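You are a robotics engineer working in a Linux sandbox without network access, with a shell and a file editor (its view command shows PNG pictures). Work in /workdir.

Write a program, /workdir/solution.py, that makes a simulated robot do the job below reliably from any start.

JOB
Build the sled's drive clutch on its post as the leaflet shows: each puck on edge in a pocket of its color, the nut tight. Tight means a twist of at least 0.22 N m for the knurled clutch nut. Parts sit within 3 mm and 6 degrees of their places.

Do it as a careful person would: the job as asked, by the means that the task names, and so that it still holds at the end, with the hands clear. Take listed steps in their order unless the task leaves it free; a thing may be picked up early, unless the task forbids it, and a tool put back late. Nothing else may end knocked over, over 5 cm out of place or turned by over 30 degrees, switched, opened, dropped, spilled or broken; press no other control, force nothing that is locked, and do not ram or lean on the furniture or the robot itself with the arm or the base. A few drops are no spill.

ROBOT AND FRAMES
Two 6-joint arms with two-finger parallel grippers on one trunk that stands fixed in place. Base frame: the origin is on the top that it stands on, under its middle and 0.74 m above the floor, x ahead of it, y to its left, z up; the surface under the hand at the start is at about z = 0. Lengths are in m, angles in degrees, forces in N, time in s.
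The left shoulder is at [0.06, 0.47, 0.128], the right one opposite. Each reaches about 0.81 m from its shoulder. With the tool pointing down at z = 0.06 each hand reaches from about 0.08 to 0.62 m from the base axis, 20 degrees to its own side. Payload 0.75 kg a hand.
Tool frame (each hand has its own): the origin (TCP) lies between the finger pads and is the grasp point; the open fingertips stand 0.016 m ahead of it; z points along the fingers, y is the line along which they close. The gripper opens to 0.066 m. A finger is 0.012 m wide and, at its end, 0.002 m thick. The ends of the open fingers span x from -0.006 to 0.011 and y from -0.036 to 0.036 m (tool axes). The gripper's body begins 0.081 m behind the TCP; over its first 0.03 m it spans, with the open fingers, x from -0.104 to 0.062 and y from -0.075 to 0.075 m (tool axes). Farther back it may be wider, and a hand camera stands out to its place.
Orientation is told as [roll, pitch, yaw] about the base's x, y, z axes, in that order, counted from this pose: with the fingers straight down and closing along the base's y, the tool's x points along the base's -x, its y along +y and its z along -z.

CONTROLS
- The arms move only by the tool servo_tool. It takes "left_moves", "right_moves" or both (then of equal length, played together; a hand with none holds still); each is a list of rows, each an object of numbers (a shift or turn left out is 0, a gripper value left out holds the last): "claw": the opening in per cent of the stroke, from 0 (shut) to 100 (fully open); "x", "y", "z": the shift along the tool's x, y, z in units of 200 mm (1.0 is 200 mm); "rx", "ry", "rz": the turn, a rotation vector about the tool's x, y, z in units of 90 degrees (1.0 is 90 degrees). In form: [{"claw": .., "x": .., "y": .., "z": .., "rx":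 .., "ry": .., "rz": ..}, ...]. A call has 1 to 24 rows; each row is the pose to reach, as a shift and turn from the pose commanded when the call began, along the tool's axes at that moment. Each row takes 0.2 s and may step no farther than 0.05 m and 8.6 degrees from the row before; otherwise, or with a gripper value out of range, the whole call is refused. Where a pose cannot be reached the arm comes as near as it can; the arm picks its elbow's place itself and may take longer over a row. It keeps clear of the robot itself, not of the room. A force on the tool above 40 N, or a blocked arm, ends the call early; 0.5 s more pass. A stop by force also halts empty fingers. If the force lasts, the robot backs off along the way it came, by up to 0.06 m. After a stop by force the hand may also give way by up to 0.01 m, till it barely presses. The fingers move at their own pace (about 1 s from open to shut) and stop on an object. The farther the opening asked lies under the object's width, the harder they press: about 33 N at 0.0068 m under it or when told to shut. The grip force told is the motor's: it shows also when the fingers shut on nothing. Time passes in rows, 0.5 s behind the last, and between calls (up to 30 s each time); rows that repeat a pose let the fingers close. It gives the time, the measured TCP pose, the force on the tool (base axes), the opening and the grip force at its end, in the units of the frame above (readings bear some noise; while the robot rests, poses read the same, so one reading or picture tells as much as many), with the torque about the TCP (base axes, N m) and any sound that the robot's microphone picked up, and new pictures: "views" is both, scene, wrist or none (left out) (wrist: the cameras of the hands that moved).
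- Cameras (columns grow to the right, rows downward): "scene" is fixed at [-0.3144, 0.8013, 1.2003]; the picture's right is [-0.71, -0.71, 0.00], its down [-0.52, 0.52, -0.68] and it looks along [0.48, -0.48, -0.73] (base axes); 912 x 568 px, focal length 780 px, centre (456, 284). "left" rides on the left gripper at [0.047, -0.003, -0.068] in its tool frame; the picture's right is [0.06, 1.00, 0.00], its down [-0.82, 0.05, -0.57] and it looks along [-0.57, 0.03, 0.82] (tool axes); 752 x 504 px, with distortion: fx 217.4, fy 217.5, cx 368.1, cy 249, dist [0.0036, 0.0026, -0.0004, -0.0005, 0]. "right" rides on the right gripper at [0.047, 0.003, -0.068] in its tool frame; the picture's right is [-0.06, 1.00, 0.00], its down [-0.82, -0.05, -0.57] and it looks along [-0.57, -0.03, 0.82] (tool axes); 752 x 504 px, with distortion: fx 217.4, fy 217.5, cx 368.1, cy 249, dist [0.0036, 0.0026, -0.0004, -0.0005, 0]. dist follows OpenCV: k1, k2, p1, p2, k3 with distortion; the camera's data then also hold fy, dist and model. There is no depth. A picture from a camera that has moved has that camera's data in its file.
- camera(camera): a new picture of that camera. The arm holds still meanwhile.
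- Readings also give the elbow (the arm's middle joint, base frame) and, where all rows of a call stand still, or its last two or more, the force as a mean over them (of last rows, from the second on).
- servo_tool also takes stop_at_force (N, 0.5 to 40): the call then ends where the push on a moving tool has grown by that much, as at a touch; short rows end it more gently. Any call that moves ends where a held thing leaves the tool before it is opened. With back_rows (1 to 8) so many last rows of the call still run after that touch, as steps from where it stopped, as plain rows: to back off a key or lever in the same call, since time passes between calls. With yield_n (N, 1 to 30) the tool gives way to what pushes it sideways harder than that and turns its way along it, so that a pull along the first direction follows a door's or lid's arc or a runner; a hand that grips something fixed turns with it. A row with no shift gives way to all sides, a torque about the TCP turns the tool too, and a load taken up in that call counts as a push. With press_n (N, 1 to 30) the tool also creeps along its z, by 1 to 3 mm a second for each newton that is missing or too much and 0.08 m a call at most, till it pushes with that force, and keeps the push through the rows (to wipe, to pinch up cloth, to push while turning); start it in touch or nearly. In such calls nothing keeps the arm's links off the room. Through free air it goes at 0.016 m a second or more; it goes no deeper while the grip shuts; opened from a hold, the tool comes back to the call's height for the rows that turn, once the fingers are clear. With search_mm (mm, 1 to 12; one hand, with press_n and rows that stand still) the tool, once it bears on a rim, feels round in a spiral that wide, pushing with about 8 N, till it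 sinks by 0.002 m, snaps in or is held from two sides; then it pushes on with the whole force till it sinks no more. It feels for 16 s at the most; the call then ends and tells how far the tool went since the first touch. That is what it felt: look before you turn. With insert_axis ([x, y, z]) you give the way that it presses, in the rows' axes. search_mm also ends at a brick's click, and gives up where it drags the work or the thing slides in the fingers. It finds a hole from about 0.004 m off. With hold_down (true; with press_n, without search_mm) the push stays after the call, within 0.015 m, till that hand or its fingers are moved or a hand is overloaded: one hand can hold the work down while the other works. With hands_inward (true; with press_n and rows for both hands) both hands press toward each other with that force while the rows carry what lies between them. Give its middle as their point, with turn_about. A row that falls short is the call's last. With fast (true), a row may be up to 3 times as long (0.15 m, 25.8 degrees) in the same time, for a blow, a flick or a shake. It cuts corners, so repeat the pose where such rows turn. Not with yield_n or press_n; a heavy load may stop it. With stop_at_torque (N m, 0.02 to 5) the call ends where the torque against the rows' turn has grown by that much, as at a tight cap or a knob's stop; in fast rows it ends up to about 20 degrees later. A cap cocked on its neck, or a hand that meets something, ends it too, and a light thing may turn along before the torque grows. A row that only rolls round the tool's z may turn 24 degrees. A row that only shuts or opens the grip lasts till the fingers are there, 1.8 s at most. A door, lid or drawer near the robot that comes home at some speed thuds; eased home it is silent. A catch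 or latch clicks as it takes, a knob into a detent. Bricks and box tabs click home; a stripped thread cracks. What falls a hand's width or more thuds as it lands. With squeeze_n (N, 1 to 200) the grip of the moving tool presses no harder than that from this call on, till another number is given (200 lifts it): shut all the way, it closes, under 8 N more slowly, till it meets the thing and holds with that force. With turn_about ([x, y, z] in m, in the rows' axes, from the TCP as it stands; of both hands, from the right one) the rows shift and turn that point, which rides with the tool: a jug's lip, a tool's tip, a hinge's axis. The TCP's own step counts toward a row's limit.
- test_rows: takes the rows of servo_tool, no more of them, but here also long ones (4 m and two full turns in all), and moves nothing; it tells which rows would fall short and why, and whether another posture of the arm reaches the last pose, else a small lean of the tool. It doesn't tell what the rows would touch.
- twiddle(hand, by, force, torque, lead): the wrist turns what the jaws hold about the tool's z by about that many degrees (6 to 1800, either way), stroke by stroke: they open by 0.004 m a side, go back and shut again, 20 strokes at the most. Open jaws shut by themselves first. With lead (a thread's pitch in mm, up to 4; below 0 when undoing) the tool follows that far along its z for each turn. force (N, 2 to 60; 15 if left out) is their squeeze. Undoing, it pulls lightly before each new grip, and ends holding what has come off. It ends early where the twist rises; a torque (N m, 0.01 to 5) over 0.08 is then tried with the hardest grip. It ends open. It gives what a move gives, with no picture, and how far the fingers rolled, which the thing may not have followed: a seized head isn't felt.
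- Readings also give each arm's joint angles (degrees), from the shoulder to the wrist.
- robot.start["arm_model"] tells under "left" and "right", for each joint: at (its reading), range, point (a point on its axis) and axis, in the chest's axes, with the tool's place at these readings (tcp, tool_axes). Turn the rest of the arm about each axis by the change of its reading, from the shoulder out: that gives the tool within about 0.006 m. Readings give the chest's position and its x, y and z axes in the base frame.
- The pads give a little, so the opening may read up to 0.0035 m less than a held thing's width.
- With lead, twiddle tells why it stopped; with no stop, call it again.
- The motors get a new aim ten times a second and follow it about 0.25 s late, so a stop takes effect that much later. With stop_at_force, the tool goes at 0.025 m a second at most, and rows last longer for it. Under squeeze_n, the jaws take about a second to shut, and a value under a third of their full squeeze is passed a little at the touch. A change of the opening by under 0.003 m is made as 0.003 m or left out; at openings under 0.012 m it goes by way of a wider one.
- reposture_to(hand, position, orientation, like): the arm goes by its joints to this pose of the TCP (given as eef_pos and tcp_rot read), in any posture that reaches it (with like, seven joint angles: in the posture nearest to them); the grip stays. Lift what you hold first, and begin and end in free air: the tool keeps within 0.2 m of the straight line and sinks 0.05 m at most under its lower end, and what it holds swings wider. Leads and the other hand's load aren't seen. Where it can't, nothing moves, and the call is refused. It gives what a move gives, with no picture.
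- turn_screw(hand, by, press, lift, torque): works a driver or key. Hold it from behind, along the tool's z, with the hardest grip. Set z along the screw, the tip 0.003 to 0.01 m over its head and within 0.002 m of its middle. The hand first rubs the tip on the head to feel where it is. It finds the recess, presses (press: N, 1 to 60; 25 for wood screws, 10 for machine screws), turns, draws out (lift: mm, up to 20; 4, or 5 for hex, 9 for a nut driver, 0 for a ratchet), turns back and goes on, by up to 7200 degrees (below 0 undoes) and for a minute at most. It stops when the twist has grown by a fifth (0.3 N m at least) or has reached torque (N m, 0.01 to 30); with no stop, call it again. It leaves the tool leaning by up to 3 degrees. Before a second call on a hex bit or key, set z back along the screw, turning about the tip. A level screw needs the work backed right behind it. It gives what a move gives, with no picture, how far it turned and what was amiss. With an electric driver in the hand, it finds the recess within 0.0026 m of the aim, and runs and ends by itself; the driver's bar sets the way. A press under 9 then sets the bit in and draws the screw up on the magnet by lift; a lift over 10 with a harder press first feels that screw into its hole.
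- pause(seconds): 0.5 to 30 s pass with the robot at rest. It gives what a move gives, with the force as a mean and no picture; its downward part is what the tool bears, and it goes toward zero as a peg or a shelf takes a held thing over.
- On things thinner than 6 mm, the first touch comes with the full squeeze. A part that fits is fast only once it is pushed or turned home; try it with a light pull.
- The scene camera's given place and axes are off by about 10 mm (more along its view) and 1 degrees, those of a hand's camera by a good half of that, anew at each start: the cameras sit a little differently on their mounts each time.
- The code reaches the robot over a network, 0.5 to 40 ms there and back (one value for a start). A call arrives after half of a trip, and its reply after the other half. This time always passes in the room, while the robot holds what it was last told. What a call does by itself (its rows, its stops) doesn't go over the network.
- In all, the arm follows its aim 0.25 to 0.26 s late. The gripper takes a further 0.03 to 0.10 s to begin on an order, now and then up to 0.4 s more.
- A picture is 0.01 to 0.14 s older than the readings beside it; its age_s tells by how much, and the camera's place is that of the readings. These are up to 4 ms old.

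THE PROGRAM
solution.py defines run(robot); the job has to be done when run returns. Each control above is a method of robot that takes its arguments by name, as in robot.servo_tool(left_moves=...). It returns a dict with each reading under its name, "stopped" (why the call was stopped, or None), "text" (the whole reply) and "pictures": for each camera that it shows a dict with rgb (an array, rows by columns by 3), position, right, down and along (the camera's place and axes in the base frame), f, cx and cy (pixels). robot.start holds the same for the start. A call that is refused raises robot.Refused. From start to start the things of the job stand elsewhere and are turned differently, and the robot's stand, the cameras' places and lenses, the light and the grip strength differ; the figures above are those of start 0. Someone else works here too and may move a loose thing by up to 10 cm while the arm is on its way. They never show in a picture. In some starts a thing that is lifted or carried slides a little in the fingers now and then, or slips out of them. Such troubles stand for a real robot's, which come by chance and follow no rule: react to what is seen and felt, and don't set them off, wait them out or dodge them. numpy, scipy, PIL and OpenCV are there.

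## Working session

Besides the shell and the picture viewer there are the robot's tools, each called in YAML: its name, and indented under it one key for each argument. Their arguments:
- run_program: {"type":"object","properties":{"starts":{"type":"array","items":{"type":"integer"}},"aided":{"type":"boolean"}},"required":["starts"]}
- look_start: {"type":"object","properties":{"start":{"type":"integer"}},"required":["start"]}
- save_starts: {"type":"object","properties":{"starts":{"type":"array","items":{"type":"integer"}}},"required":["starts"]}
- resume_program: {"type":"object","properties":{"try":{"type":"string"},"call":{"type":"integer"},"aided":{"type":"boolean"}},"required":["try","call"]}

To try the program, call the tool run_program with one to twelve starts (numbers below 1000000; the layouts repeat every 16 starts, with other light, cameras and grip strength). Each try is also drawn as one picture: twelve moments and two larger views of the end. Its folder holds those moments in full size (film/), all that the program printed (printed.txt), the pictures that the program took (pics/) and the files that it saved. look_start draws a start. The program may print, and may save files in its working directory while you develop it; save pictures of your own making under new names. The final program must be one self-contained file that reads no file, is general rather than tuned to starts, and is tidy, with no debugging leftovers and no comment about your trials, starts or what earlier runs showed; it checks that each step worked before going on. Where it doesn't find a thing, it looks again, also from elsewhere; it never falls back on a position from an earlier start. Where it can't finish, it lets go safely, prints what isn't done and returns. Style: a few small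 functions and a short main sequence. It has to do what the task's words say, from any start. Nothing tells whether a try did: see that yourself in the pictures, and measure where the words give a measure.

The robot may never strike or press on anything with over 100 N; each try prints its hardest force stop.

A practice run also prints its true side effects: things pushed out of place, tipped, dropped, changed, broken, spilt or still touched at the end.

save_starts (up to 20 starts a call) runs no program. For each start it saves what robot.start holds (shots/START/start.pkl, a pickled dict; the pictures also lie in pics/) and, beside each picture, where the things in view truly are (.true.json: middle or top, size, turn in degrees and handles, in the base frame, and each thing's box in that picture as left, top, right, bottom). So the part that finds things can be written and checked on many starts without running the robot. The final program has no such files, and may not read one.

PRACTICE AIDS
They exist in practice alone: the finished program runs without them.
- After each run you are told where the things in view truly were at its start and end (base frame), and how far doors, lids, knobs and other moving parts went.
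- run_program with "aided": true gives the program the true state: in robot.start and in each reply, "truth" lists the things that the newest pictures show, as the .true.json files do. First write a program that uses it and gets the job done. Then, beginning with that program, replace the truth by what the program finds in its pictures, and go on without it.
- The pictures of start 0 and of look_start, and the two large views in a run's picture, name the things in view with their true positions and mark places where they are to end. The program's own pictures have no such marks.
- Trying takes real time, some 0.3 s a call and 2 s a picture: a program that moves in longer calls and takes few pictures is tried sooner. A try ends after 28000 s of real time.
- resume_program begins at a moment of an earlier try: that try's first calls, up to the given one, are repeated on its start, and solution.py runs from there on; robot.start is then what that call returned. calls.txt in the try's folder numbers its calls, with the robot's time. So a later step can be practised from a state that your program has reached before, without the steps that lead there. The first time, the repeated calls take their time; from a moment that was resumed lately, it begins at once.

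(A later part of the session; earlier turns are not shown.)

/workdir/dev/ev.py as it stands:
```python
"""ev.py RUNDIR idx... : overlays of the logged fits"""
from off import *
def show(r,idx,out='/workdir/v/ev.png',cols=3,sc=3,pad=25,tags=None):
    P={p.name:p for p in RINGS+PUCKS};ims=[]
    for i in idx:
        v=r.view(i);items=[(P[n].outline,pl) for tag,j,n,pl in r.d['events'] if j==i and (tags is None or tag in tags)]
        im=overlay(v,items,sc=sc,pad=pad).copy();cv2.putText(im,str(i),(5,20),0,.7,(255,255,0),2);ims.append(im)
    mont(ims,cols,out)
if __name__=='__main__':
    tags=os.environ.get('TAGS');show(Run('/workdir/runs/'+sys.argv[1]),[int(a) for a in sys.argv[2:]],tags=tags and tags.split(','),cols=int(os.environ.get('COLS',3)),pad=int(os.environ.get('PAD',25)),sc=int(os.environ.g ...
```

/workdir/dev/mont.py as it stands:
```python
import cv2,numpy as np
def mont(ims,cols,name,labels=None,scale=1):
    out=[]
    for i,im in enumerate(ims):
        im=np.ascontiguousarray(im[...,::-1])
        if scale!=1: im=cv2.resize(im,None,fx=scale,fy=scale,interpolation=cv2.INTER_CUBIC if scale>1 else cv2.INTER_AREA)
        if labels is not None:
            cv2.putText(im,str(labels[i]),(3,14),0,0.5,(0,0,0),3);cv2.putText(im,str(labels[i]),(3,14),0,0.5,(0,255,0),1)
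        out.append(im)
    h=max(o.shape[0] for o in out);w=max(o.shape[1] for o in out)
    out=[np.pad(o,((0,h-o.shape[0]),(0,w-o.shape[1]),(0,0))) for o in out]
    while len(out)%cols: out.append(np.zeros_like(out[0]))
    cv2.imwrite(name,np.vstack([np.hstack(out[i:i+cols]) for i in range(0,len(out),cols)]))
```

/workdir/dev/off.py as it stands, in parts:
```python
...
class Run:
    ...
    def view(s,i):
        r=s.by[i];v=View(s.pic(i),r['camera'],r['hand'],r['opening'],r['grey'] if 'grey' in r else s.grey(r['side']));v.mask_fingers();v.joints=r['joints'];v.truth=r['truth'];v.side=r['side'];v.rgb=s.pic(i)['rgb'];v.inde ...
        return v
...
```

```bash
cd /workdir && cat > dev/ctx.sh <<'EOF'
#!/bin/bash
# ctx.sh RUNDIR [before] [after]: the log around each mishap and at the end
grep -v '^    \|^  File\|changed by as much' /workdir/runs/$1/dev.txt | grep -B${2:-4} -A${3:-3} 'MISHAP\|Traceback' | cut -c1-190
EOF
chmod +x dev/ctx.sh; for s in 0 1 3; do echo "######## $s"; dev/ctx.sh 018_start$s 3 2; done
```

```text
######## 0
  stack #16 [350.3 182.2  -0.2] tilt [0.2 0.1] yaw -0.0 m0.73
  checkpoint ===== 0 call 39 t 106
  seen #17 bronze bushing [477.1  29.5   3.2] m0.09 TRUE [392  65] z0 tilt0
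  MISHAP 41 the bronze bushing isn't where it was
  seen #19 bronze bushing [392.6  66.6  -1. ] m0.70 TRUE [392  65] z0 tilt0
  gripped left [-0.1  0.  12.4] open 34.7 tipz 11.4 lean 0 F32
--
  checkpoint ===== 14 call 436 t 1009
  seen #88 steel washer [ 518.3 -180.3   18.3] m0.66 TRUE [ 515 -175] z14 tilt0
  gripped right [-0.3  0.  -4.1] open 53.8 tipz 14.2 lean 0 F33
  MISHAP 444 the steel washer isn't in the hand
   !! 446 servo_tool stopped in row 4 (right hand): the force on the tool passed its limit at 56 N (the readings are from after the []
  MISHAP 446 the right arm was stopped: stopped in row 4 (right hand): the force on the tool passed its limit at 56 N (the readings are from after the stop); the commanded pose is now the me
   !! 447 reposture_to None []
   !! 448 servo_tool stopped in row 3 (right hand): the force on the tool passed its limit at 43 N (the readings are from after the []
  MISHAP 448 the right arm was stopped: stopped in row 3 (right hand): the force on the tool passed its limit at 43 N (the readings are from after the stop); the commanded pose is now the me
   !! 449 reposture_to None []
   !! 450 servo_tool stopped in row 4 (right hand): the force on the tool passed its limit at 54 N (the readings are from after the []
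  MISHAP 450 the right arm was stopped: stopped in row 4 (right hand): the force on the tool passed its limit at 54 N (the readings are from after the stop); the commanded pose is now the me
   !! 451 reposture_to None []
   !! 452 servo_tool None []
######## 1
  seen #22 white thrust washer [468.5 -61.3  19.1] m0.73 TRUE [465 -55] z14 tilt0
  gripped right [2.3 0.  2.5] open 41.8 tipz 22.4 lean 30 F33
   !! 73 servo_tool stopped in row 11 (right hand): the held thing left the tool; the commanded pose is now the measured one ['heard: thud']
  MISHAP 73 the right arm was stopped: stopped in row 11 (right hand): the held thing left the tool; the commanded pose is now the measured one
Traceback (most recent call last):
<run_path>.Trouble: the white thrust washer can't be found

######## 3
  stack #16 [351.4 185.2  -0.5] tilt [ 0.2 -0.2] yaw 0.0 m0.67
  checkpoint ===== 0 call 39 t 105
  seen #17 bronze bushing [266.4 225.    4.1] m0.11 TRUE [203 150] z0 tilt0
  MISHAP 41 the bronze bushing isn't where it was
  seen #19 bronze bushing [204.9 152.   -0.7] m0.70 TRUE [203 150] z0 tilt0
  gripped left [ 0.1  0.  12.1] open 35.1 tipz 11.4 lean 0 F31
--
  low [ 0.7 -0.2] z133.2 tilt [-0.1  0.1] [-0.3  0.7  4.8]
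  stack #94 [351.8 184.7   0.6] tilt [ 0.3 -0.1] yaw 57.5 m0.54
  seated #94 steel washer [-0.2 -0.3  1.1] [-5.2  1.1] m0.62 TRUE [351 180] z132 tilt0
Traceback (most recent call last):
<run_path>.Trouble: the steel washer isn't seated
```

```bash
cd /workdir && for s in 4 6 7; do echo "######## $s"; dev/ctx.sh 018_start$s 4 2; done; grep -h stroke runs/018_start*/dev.txt | awk 'NF>26' | cut -c1-250; for s in 0 1 3 4 6 7; do grep -h gripped runs/018_start$s/dev.txt | awk '{print $2,$NF}' | sort | uniq -c | tr '\n' ' '; echo; done
```

```text
######## 4
  aside right [104.5 -53.8   0.2] got [106.6 -54.1   3.1] [ 0.3  0.1 -0.9]
  seen #44 black spring seat [105.6 -60.3   0.1] m0.59 TRUE [102 -58] z0 tilt0
  gripped left [0.9 0.  1.2] open 52.1 tipz 1.3 lean 0 F32
   !! 199 servo_tool stopped in row 15 (left hand): the held thing left the tool; the commanded pose is now the measured one ['heard: thud']
  MISHAP 199 the left arm was stopped: stopped in row 15 (left hand): the held thing left the tool; the commanded pose is now the measured one
  seen #49 black spring seat [186.8 -42.6   1.8] m0.54 TRUE [184 -41] z0 tilt0
  gripped left [ 1.4  0.  -1.8] open 52.4 tipz -0.1 lean 0 F33
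######## 6
  sighted [ 0.5 -0.2] z138.5 tilt [-0.5  0.3] TRUE [ 1. -0.] z137 tilt0
  settled [0.  0.6] z135.1 tilt [ 0.  -0.1] [-1.7  0.4 -1.7]
  through [ 0.3 -0.4] z126.7 tilt [-0.2  0.3] TRUE [ 0. -0.] z120 tilt11
  held #25 shift [-0.7  0.1 -0.9] turn [-0.1 -0.5  0. ] m0.25 open 42.4
  MISHAP 82 the white thrust washer has shifted in the fingers
  aside left [119.5 215.5   1.7] got [119.2 215.6   2.4] [ 1.7 -1.1  1. ]
  seen #26 white thrust washer [118.2 216.    0.5] m0.64 TRUE [103 216] z0 tilt0
--
  sighted [-2.2 -0.6] z117.7 tilt [ 0.3 -0.1] TRUE [-2. -1.] z116 tilt1
  settled [0.4 0.3] z117.6 tilt [-0.  -0.1] [-1.2  1.3 -1.8]
  through [-0.1 -0.6] z107.4 tilt [-0.1  0.2] TRUE [ 0. -1.] z97 tilt15
  held #39 shift [-2.2  0.6  0.8] turn [-0.6 -0.   0.2] m0.26 open 51.9
  MISHAP 161 the black spring seat has shifted in the fingers
  aside left [119.7 215.8   1.8] got [120.2 214.4   2.9] [0.2 0.8 1.5]
  seen #40 black spring seat [120.9 212.3   2.9] m0.53 TRUE [106 212] z0 tilt0
--
  puck rad,up,tan [ 0.2 16.1 -0.7] axis [-1.1 -1.4] TRUE [28. 38.] z110 tilt90
  puck down rad,up,tan [-0.6  9.6  4.2] axis [-0.7 -3.2] 
  stack #63 [263.7 181.2  -0.1] tilt [0.2 0. ] yaw -4.1 m0.53
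  seated #63 blue puck [-0.   4.3  0.3] [-5.6  4.7] m0.21 TRUE [272 219] z96 tilt144
Traceback (most recent call last):
<run_path>.Trouble: the blue puck isn't in its pocket

######## 7
   !! 167 servo_tool None ["left hand out of reach, approached as far as the arm can: row 2 (row 2: the arm would meet the robot's body; short by 0.003 m and 0.0 degrees)"]
  aside left [179.9 305.    2.5] got [179.5 303.3  13.4] [-1.4 -0.1  2.8]
  seen #43 black spring seat [181.1 302.1   2.4] m0.63 TRUE [174 309] z0 tilt0
   !! 178 servo_tool stopped in row 1 (left hand): the force on the tool passed its limit at 40 N (the readings are from after the  []
  MISHAP 178 the left arm was stopped: stopped in row 1 (left hand): the force on the tool passed its limit at 40 N (the readings are from after the stop); the commanded pose is now the meas
   !! 179 reposture_to None []
   !! 180 servo_tool None []
  stroke 0.05 0.09 0.05 0.05 0.06 0.05 0.04 0.13 0.13 0.09 0.22 0.16 0.20 0.23 0.25 0.26 0.17 0.30 0.30 0.27 0.32 0.45 roll 150 drift [0.1 0.9] tipz 139.3 (-112.0, 0.136, 0)
  stroke 0.02 0.06 0.08 0.02 0.01 0.07 0.05 0.07 0.17 0.16 0.21 0.19 0.17 0.19 0.24 0.24 0.30 0.30 roll 154 drift [0.1 0.5] tipz 139.6 (-14.0, 0.136, 0)
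  stroke 0.06 0.08 0.08 0.12 0.14 0.14 0.16 0.21 0.20 0.20 0.23 0.27 0.30 0.32 0.32 0.37 0.38 roll 44 drift [-0.5  0.6] tipz 141.2 (125.0, 0.136, 0)
      9 left F32       8 left F33       3 right F32       2 right F33 
      1 left F32       1 right F33 
      9 left F31       7 left F32       4 right F31       1 right F32 
     10 left F32       8 left F33       2 right F32       4 right F33 
      6 left F32       5 left F33 
      7 left F32      10 left F33       3 right F32 
```

```bash
cd /workdir && sed -n '/===== 1 call/,/===== 2 call/p;/===== 6 call/,/Traceback/p' runs/018_start6/dev.txt | grep -v 'changed by' | cut -c1-150; cd dev; TAGS=held,stack PAD=5 SC=2 python3 ev.py 018_start6 24 25 39 58 59 60 62 63
```

```text
  checkpoint ===== 1 call 62 t 153
  seen #22 white thrust washer [431.6  49.   15.9] m0.71 TRUE [415  45] z14 tilt0
  gripped left [-1.5  0.  -3. ] open 42.4 tipz 12.6 lean 20 F32
  held #23 shift [-0.1 -0.   0.8] turn [ 0.2 -0.  -0.1] m0.67 open 42.4
  stack #23 [264.9 181.8   1. ] tilt [ 0.1 -0.3] yaw 0.0 m0.63
  sighted [ 17.7 -22.7] z159.4 tilt [-0.   0.1] TRUE [ 17. -23.] z158 tilt1
  held #24 shift [ 0.   0.1 -0.1] turn [-0.1 -0.2  0. ] m0.57 open 42.4
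  stack #24 [265.1 181.7   1. ] tilt [-0. -0.] yaw 0.0 m0.64
  sighted [ 0.5 -0.2] z138.5 tilt [-0.5  0.3] TRUE [ 1. -0.] z137 tilt0
  settled [0.  0.6] z135.1 tilt [ 0.  -0.1] [-1.7  0.4 -1.7]
  through [ 0.3 -0.4] z126.7 tilt [-0.2  0.3] TRUE [ 0. -0.] z120 tilt11
  held #25 shift [-0.7  0.1 -0.9] turn [-0.1 -0.5  0. ] m0.25 open 42.4
  MISHAP 82 the white thrust washer has shifted in the fingers
  aside left [119.5 215.5   1.7] got [119.2 215.6   2.4] [ 1.7 -1.1  1. ]
  seen #26 white thrust washer [118.2 216.    0.5] m0.64 TRUE [103 216] z0 tilt0
  gripped left [ 2.6  0.  -0.2] open 42.2 tipz 0.3 lean 0 F32
  held #27 shift [-0.1  0.1  0.3] turn [-0.  -2.1  0. ] m0.64 open 42.2
  stack #27 [264.6 181.6  -0.1] tilt [ 0.1 -0.1] yaw 0.0 m0.67
  sighted [ 17.1 -23.5] z158.6 tilt [-1.1  1.6] TRUE [ 17. -24.] z157 tilt0
  held #28 shift [ 0.1  0.  -0.1] turn [-0.1  0.2 -0. ] m0.63 open 42.2
  stack #28 [265.1 181.7   0. ] tilt [ 0.  -0.1] yaw 0.0 m0.62
  sighted [-0.2  0.1] z138.8 tilt [-0.2  0.1] TRUE [ 0. -0.] z137 tilt1
  settled [ 0.8 -0. ] z135.6 tilt [ 0.  -0.1] [ 0.9 -0.6 -0.5]
  through [-0.3 -0.6] z123.9 tilt [-0.1  0.2] TRUE [ 0. -0.] z122 tilt1
  held #29 shift [-0.4  0.7  1.4] turn [ 2.2 -4.4  0.1] m0.38 open 42.2
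  low [0.1 0.4] z64.5 tilt [-0.1  0. ] [0.5 0.7 0.1]
  stack #30 [264.7 181.5  -0.1] tilt [ 0.1 -0.1] yaw 0.0 m0.52
  seated #30 white thrust washer [-0.9  1.2  1.5] [-1.1  0.3] m0.33 TRUE [250 180] z58 tilt0
  checkpoint ===== 2 call 116 t 265
  checkpoint ===== 6 call 254 t 548
  seen #56 red puck [220.8  46.3  20.3] m0.60 TRUE [205  45] z19 tilt90
  gripped left [-1.3  0.  -0.1] open 14.8 tipz 19.6 lean 30 F33
  held #57 shift [-0.   0.   0.9] turn [-0.8  0.  -0. ] m0.52 open 14.8
  stack #57 [264.2 182.5  -0. ] tilt [-0.4 -0.2] yaw -5.2 m0.49
  puck rad,up,tan [-0.5 53.2  1.6] axis [-1.9  0.7] TRUE [46. -6.] z145 tilt90
  stack #58 [263.8 182.4   0. ] tilt [-0.1 -0.1] yaw -5.5 m0.53
  puck rad,up,tan [ 1.  16.1 -1.1] axis [-1.5  0.9] TRUE [47. -4.] z108 tilt90
  puck down rad,up,tan [ 2.  11.2  2.9] axis [-1.1 -0.6] 
  stack #59 [262.9 182.5  -0.3] tilt [ 0.1 -0.1] yaw -6.2 m0.51
  seated #59 red puck [ 1.5  2.9 -0.5] [-9.7 -5.8] m0.25 TRUE [296 184] z96 tilt144
  checkpoint ===== 7 call 274 t 592
  seen #60 blue puck [221.9 -48.2  19.3] m0.58 TRUE [205 -51] z19 tilt90
  gripped left [ 0.5  0.  -0.3] open 14.8 tipz 19.0 lean 0 F33
  held #61 shift [-1.9  0.1  1.5] turn [ 0.7 -0.  -1. ] m0.51 open 14.8
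  stack #61 [263.8 181.4  -0. ] tilt [ 0.3 -0.2] yaw -6.8 m0.51
  puck rad,up,tan [-2.7 53.7 -3.3] axis [-1.6 -1.6] TRUE [24. 37.] z147 tilt90
  stack #62 [264.2 181.3   0.4] tilt [ 0.  -0.2] yaw -7.0 m0.45
  puck rad,up,tan [ 0.2 16.1 -0.7] axis [-1.1 -1.4] TRUE [28. 38.] z110 tilt90
  puck down rad,up,tan [-0.6  9.6  4.2] axis [-0.7 -3.2] 
  stack #63 [263.7 181.2  -0.1] tilt [0.2 0. ] yaw -4.1 m0.53
  seated #63 blue puck [-0.   4.3  0.3] [-5.6  4.7] m0.21 TRUE [272 219] z96 tilt144
Traceback (most recent call last):
```

View /workdir/v/ev.png

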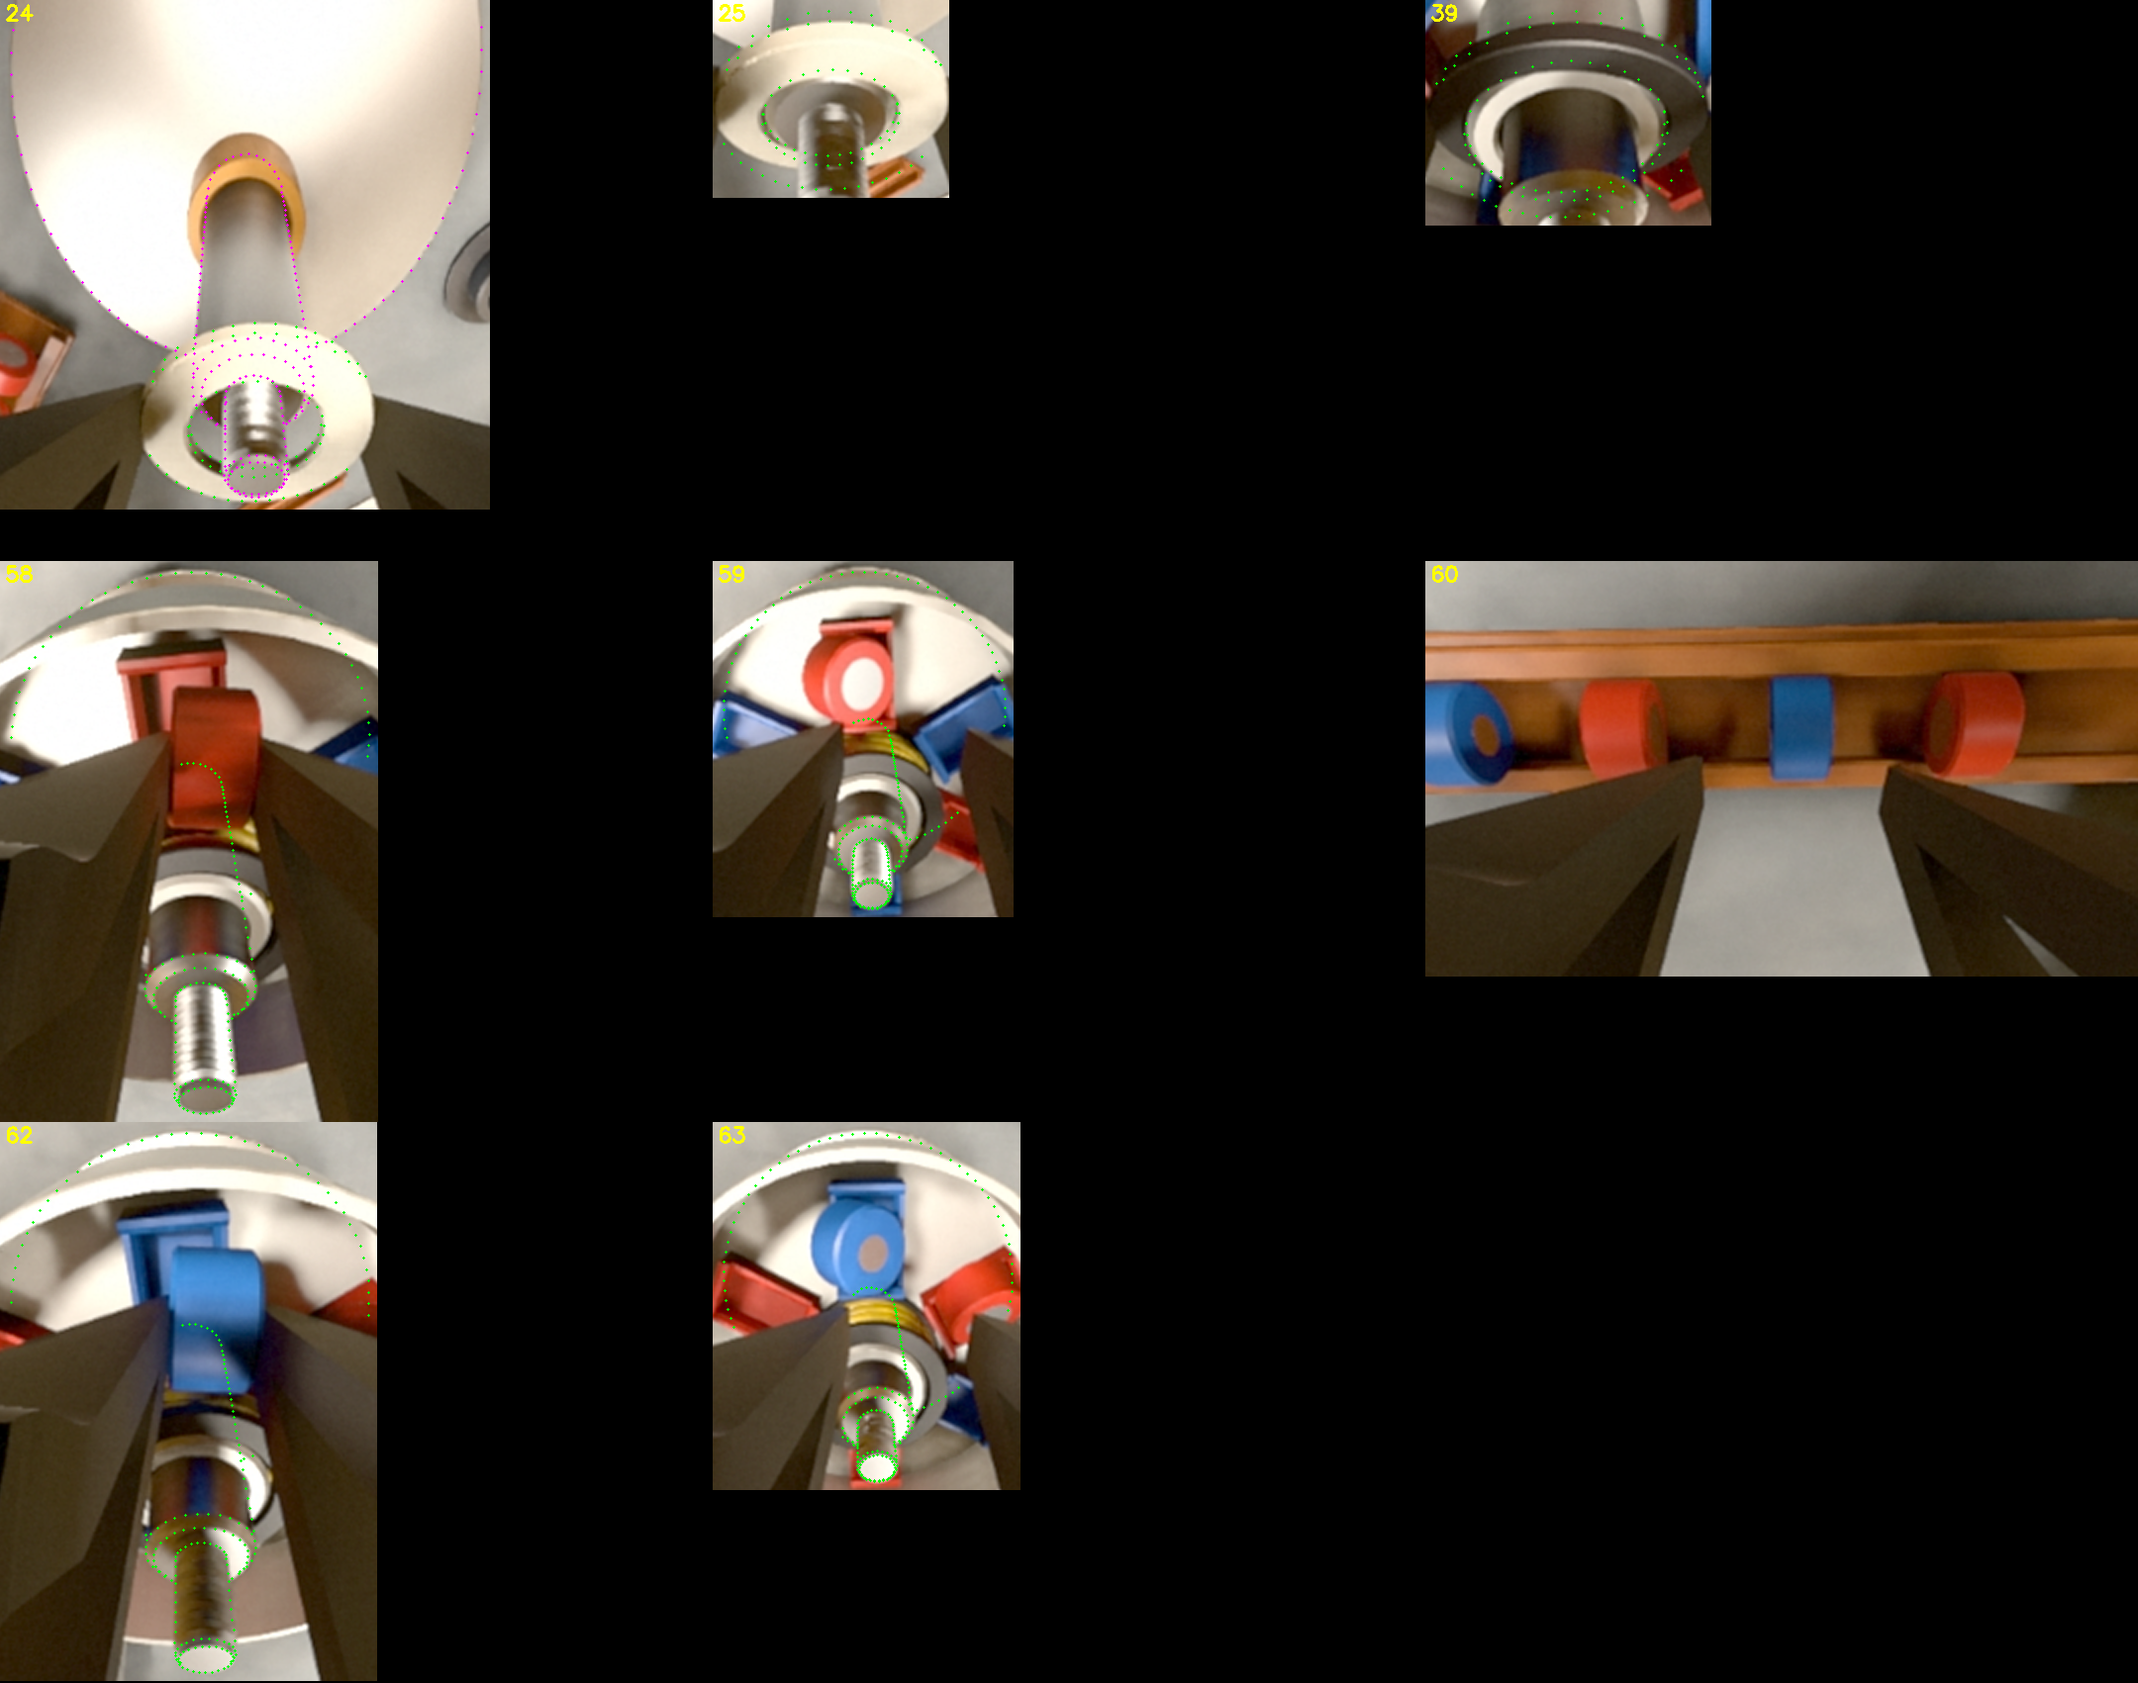

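```bash
cd /workdir && grep 'stack' runs/018_start6/dev.txt | awk '{print $2,$(NF-1)}' | tr '\n' ' '; cd dev; python3 - <<'EOF'
from off import *
ims=[]
for run,i in (('018_start0',88),('018_start1',22),('018_start6',22),('018_start4',43)):
    r=Run('/workdir/runs/'+run);v=r.view(i)
    ims.append(cv2.resize(v.rgb[60:330,150:600],None,fx=1.6,fy=1.6,interpolation=cv2.INTER_CUBIC))
mont(ims,2,'/workdir/v/a.png')
EOF
grep -h -A1 'seen.*\(washer\|seat\).*z14' ../runs/01[248]*/dev.txt | grep gripped | cut -c1-80 | sort -k2,2
```

```text
#11 0.5 #12 -0.0 #13 0.0 #14 -0.0 #15 0.0 #16 0.0 #18 -0.0 #19 0.0 #21 0.0 #23 0.0 #24 0.0 #27 0.0 #28 0.0 #30 0.0 #35 -4.6 #37 -4.8 #38 -4.5 #41 -4.7 #42 -4.5 #44 -4.9 #46 -4.8 #47 -4.5 #49 -4.6 #52 -4.4 #53 -4.7 #55 -4.4 #57 -5.2 #58 -5.5 #59 -6.2 #61 -6.8 #62 -7.0 #63 -4.1   gripped left [ 0.7  0.  -0.9] open 42.5 tipz 14.2 lean 20 F31
  gripped left [ 1.3  0.  -2.1] open 51.9 tipz 13.9 lean 31 F32
  gripped left [ 1.4  0.  -1.3] open 52.1 tipz 14.0 lean 30 F33
  gripped left [ 3.3  0.  -0.7] open 42.2 tipz 14.4 lean 21 F33
  gripped left [-0.   0.  -2.2] open 42.4 tipz 14.4 lean 20
  gripped left [-0.2  0.  -2. ] open 42.1 tipz 15.0 lean 21
  gripped left [-0.4  0.  -2.7] open 52.4 tipz 14.6 lean 20 F32
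  gripped left [-0.7  0.  -1. ] open 42.5 tipz 13.6 lean 20 F32
  gripped left [-0.7  0.  -2.9] open 52.2 tipz 12.2 lean 30
  gripped left [-0.7  0.  -3.4] open 51.8 tipz 13.9 lean 30
  gripped left [-0.8  0.  -0.8] open 42.5 tipz 15.0 lean 20 F32
  gripped left [-1.   0.  -4.3] open 52.4 tipz 10.5 lean 30 F33
  gripped left [-1.1  0.  -2. ] open 52.4 tipz 12.3 lean 30 F31
  gripped left [-1.5  0.  -3. ] open 42.4 tipz 12.6 lean 20 F32
  gripped left [-2.1  0.  -1.8] open 51.8 tipz 15.4 lean 20
  gripped left [-2.1  0.  -3.5] open 51.9 tipz 13.1 lean 30 F33
  gripped left [2.7 0.  1.8] open 52.4 tipz 17.0 lean 20 F32
  gripped right [ 0.   0.  -2.8] open 52.0 tipz 16.6 lean 0
  gripped right [ 0.2  0.  -2.7] open 52.2 tipz 10.4 lean 10 F32
  gripped right [ 1.1  0.  -4.7] open 52.1 tipz 11.1 lean 0 F32
  gripped right [-0.2  0.  -3.1] open 53.5 tipz 14.7 lean 1
  gripped right [-0.3  0.  -4.1] open 53.8 tipz 14.2 lean 0 F33
  gripped right [1.  0.  0.9] open 51.9 tipz 21.5 lean 10 F32
  gripped right [1.2 0.  0.6] open 42.1 tipz 12.1 lean 1 F31
  gripped right [1.3 0.  0.9] open 42.2 tipz 15.7 lean 0 F32
  gripped right [2.3 0.  2.5] open 41.8 tipz 22.4 lean 30 F33
```

View /workdir/v/a.png

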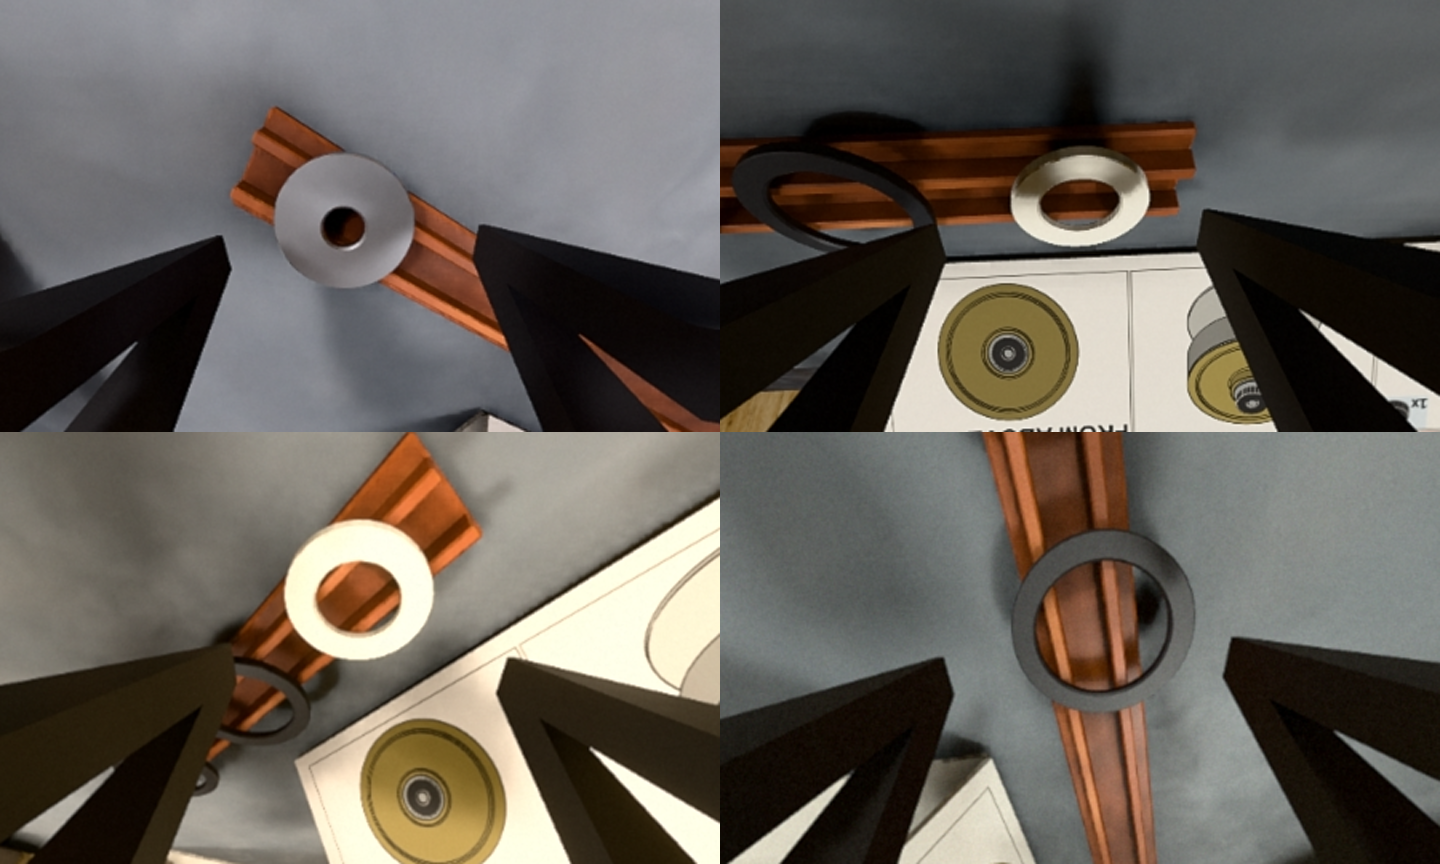

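```bash
cd /workdir/dev; python3 - <<'EOF'
from off import *
for run,a,b in (('018_start1',69,74),('018_start4',195,200),('018_start7',165,179)):
    r=Run('/workdir/runs/'+run);print(run)
    for n in range(a,b):
        name,kw,rep=r.log[n-1];s='right' if 'right_moves' in kw else 'left'
        print(n,name,len(kw.get(s+'_moves',[])),rep['time'],rep[s+'_eef_pos'],rep[s+'_opening'],rep[s+'_grasp_force'],rep[s+'_contact_force'],str(rep['stopped'])[:60])
r=Run('/workdir/runs/018_start1');print([t for v in r.views[-40:] for t in v['truth'] if 'white' in t['name']][-1])
print([(v['index'],v['side'],(v['hand'][:3,3]*1000).round()) for v in r.views if v['index']>22][:4])
ims=[r.view(i).rgb for i in (23,24)];mont(ims,2,'/workdir/v/a.png')
EOF
```

```text
018_start1
69 servo_tool 8 170.8 [0.4653, -0.0752, 0.027] 0.066 0.1 [-2.5, -3.1, -0.8] None
70 servo_tool 5 172.3 [0.4659, -0.0741, 0.0258] 0.0653 0.1 [-4.6, -6.0, 5.4] None
71 servo_tool 6 174.4 [0.4668, -0.0734, 0.0265] 0.0418 33.1 [-0.1, 0.1, 4.0] None
72 servo_tool 6 176.2 [0.4664, -0.0752, 0.0466] 0.0418 32.8 [-0.9, -0.8, -1.0] None
73 servo_tool 24 179.2 [0.4357, -0.0694, 0.2013] 0.0 26.3 [0.6, 0.3, -0.6] stopped in row 11 (right hand): the held thing left the tool
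018_start4
195 servo_tool 8 452.8 [0.1075, -0.0597, 0.0239] 0.0661 0.1 [0.2, -4.0, -0.5] None
196 servo_tool 6 454.6 [0.1057, -0.0598, 0.0187] 0.0661 0.1 [0.0, 4.0, -1.3] None
197 servo_tool 6 456.7 [0.106, -0.0604, 0.019] 0.0521 32.9 [0.0, 4.0, -0.5] None
198 servo_tool 7 458.7 [0.1051, -0.0597, 0.0449] 0.0521 32.4 [0.2, 0.1, 0.2] None
199 servo_tool 24 462.8 [0.2233, -0.0003, 0.218] 0.0 17.1 [1.9, -5.8, 2.9] stopped in row 15 (left hand): the held thing left the tool;
018_start7
165 servo_tool 24 372.8 [0.1808, 0.3105, 0.0331] 0.0519 33.6 [-0.3, -0.8, 2.5] None
166 servo_tool 16 373.8 [0.1808, 0.3107, 0.033] 0.0519 33.1 [-0.8, -0.4, 3.2] None
167 servo_tool 16 374.7 [0.1808, 0.3109, 0.0328] 0.0519 32.8 [-1.4, -0.1, 2.8] None
168 servo_tool 4 376.1 [0.181, 0.3104, 0.0326] 0.0519 33.0 [0.2, -1.1, 0.9] None
169 servo_tool 6 378.0 [0.1809, 0.3104, 0.0326] 0.0659 0.1 [-0.4, -0.4, -0.6] None
170 servo_tool 9 380.5 [0.1807, 0.3133, 0.0694] 0.0659 0.1 [1.5, 0.4, -2.8] None
171 reposture_to 0 381.2 [0.1805, 0.313, 0.0695] 0.0659 0.0 [1.0, -1.1, -2.4] None
172 servo_tool 24 386.7 [0.1804, 0.3143, 0.0554] 0.0659 0.1 [-0.6, -1.0, 2.5] None
173 servo_tool 1 387.4 [0.1808, 0.3147, 0.0552] 0.0659 0.0 [0.2, -0.2, 0.4] NoneTraceback (most recent call last):
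  File "<stdin>", line 6, in <module>
KeyError: 'time'
```

View /workdir/v/a.png

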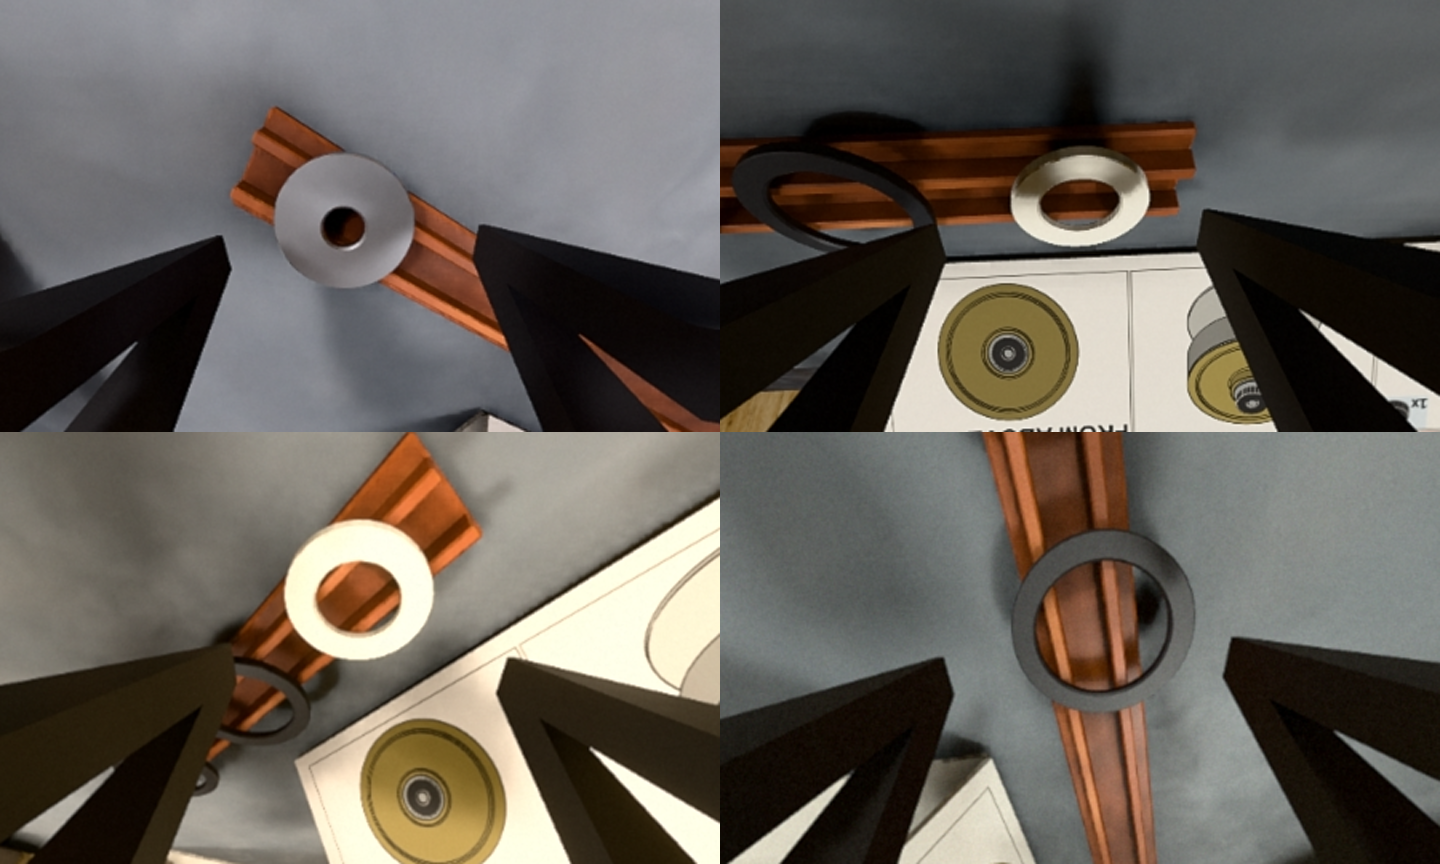

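```bash
cd /workdir/dev; python3 - <<'EOF'
from off import *
r=Run('/workdir/runs/018_start7')
for n in range(175,181):
    name,kw,rep=r.log[n-1];s='left'
    print(n,name,len(kw.get(s+'_moves',[])),rep['time'],rep[s+'_eef_pos'],rep[s+'_opening'],rep[s+'_contact_force'],[round(m['z']*200,1) for m in kw.get('left_moves',[])],str(rep['stopped'])[:60])
r=Run('/workdir/runs/018_start1');print([t for v in r.views[-40:] for t in v['truth'] if 'white' in t['name']][-1])
print([(v['index'],v['side'],(v['hand'][:3,3]*1000).round()) for v in r.views if v['index']>22][:4])
ims=[r.view(i).rgb for i in (23,24)];mont(ims,2,'/workdir/v/a.png')
EOF
```

```text
175 servo_tool 7 389.6 [0.1832, 0.3121, 0.026] 0.0659 [-0.4, -0.7, 1.4] [9.4, 16.8, 24.1, 31.4, 31.4, 31.4, 28.9] None
176 servo_tool 7 391.5 [0.1819, 0.3127, 0.0247] 0.0659 [-1.0, -1.5, -0.5] [-5.2, -7.3, 0.1, 2.8, 2.8, 2.8, 0.7] None
177 servo_tool 5 393.1 [0.1821, 0.3126, 0.0203] 0.066 [-11.1, 7.5, 24.0] [5.5, 8.9, 8.9, 8.9, 6.7] None
178 servo_tool 6 393.9 [0.1826, 0.3138, 0.0203] 0.0568 [0.8, -0.8, 0.5] [0.0, 0.0, 0.0, 0.0, 0.0, 0.0] stopped in row 1 (left hand): the force on the tool passed i
179 reposture_to 0 394.6 [0.1825, 0.3139, 0.0203] 0.057 [0.2, -1.1, -0.3] [] None
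180 servo_tool 24 400.0 [0.1829, 0.3169, 0.2045] 0.057 [0.5, -0.8, -2.3] [-9.6, -16.8, -24.1, -31.4, -38.6, -45.9, -53.2, -60.5, -67.8, -75.0, -82.3, -89.6, -96.9, -104.2, -111.6, -118.9, -126.2, -133.5, -140.8, -148.2, -155.5, -162.8, -170.1, -177.5] None
{'name': 'white thrust washer', 'centre': [0.49, -0.056, 0.01], 'size': [0.044, 0.044, 0.004], 'yaw': -98.0, 'tilt': 23, 'foot_top_z': [-0.001, 0.022]}
[(23, 'right', array([356., -59., 199.])), (24, 'right', array([ 380., -100.,  199.])), (25, 'right', array([ 267., -102.,  200.])), (26, 'left', array([376., 100., 199.]))]
```

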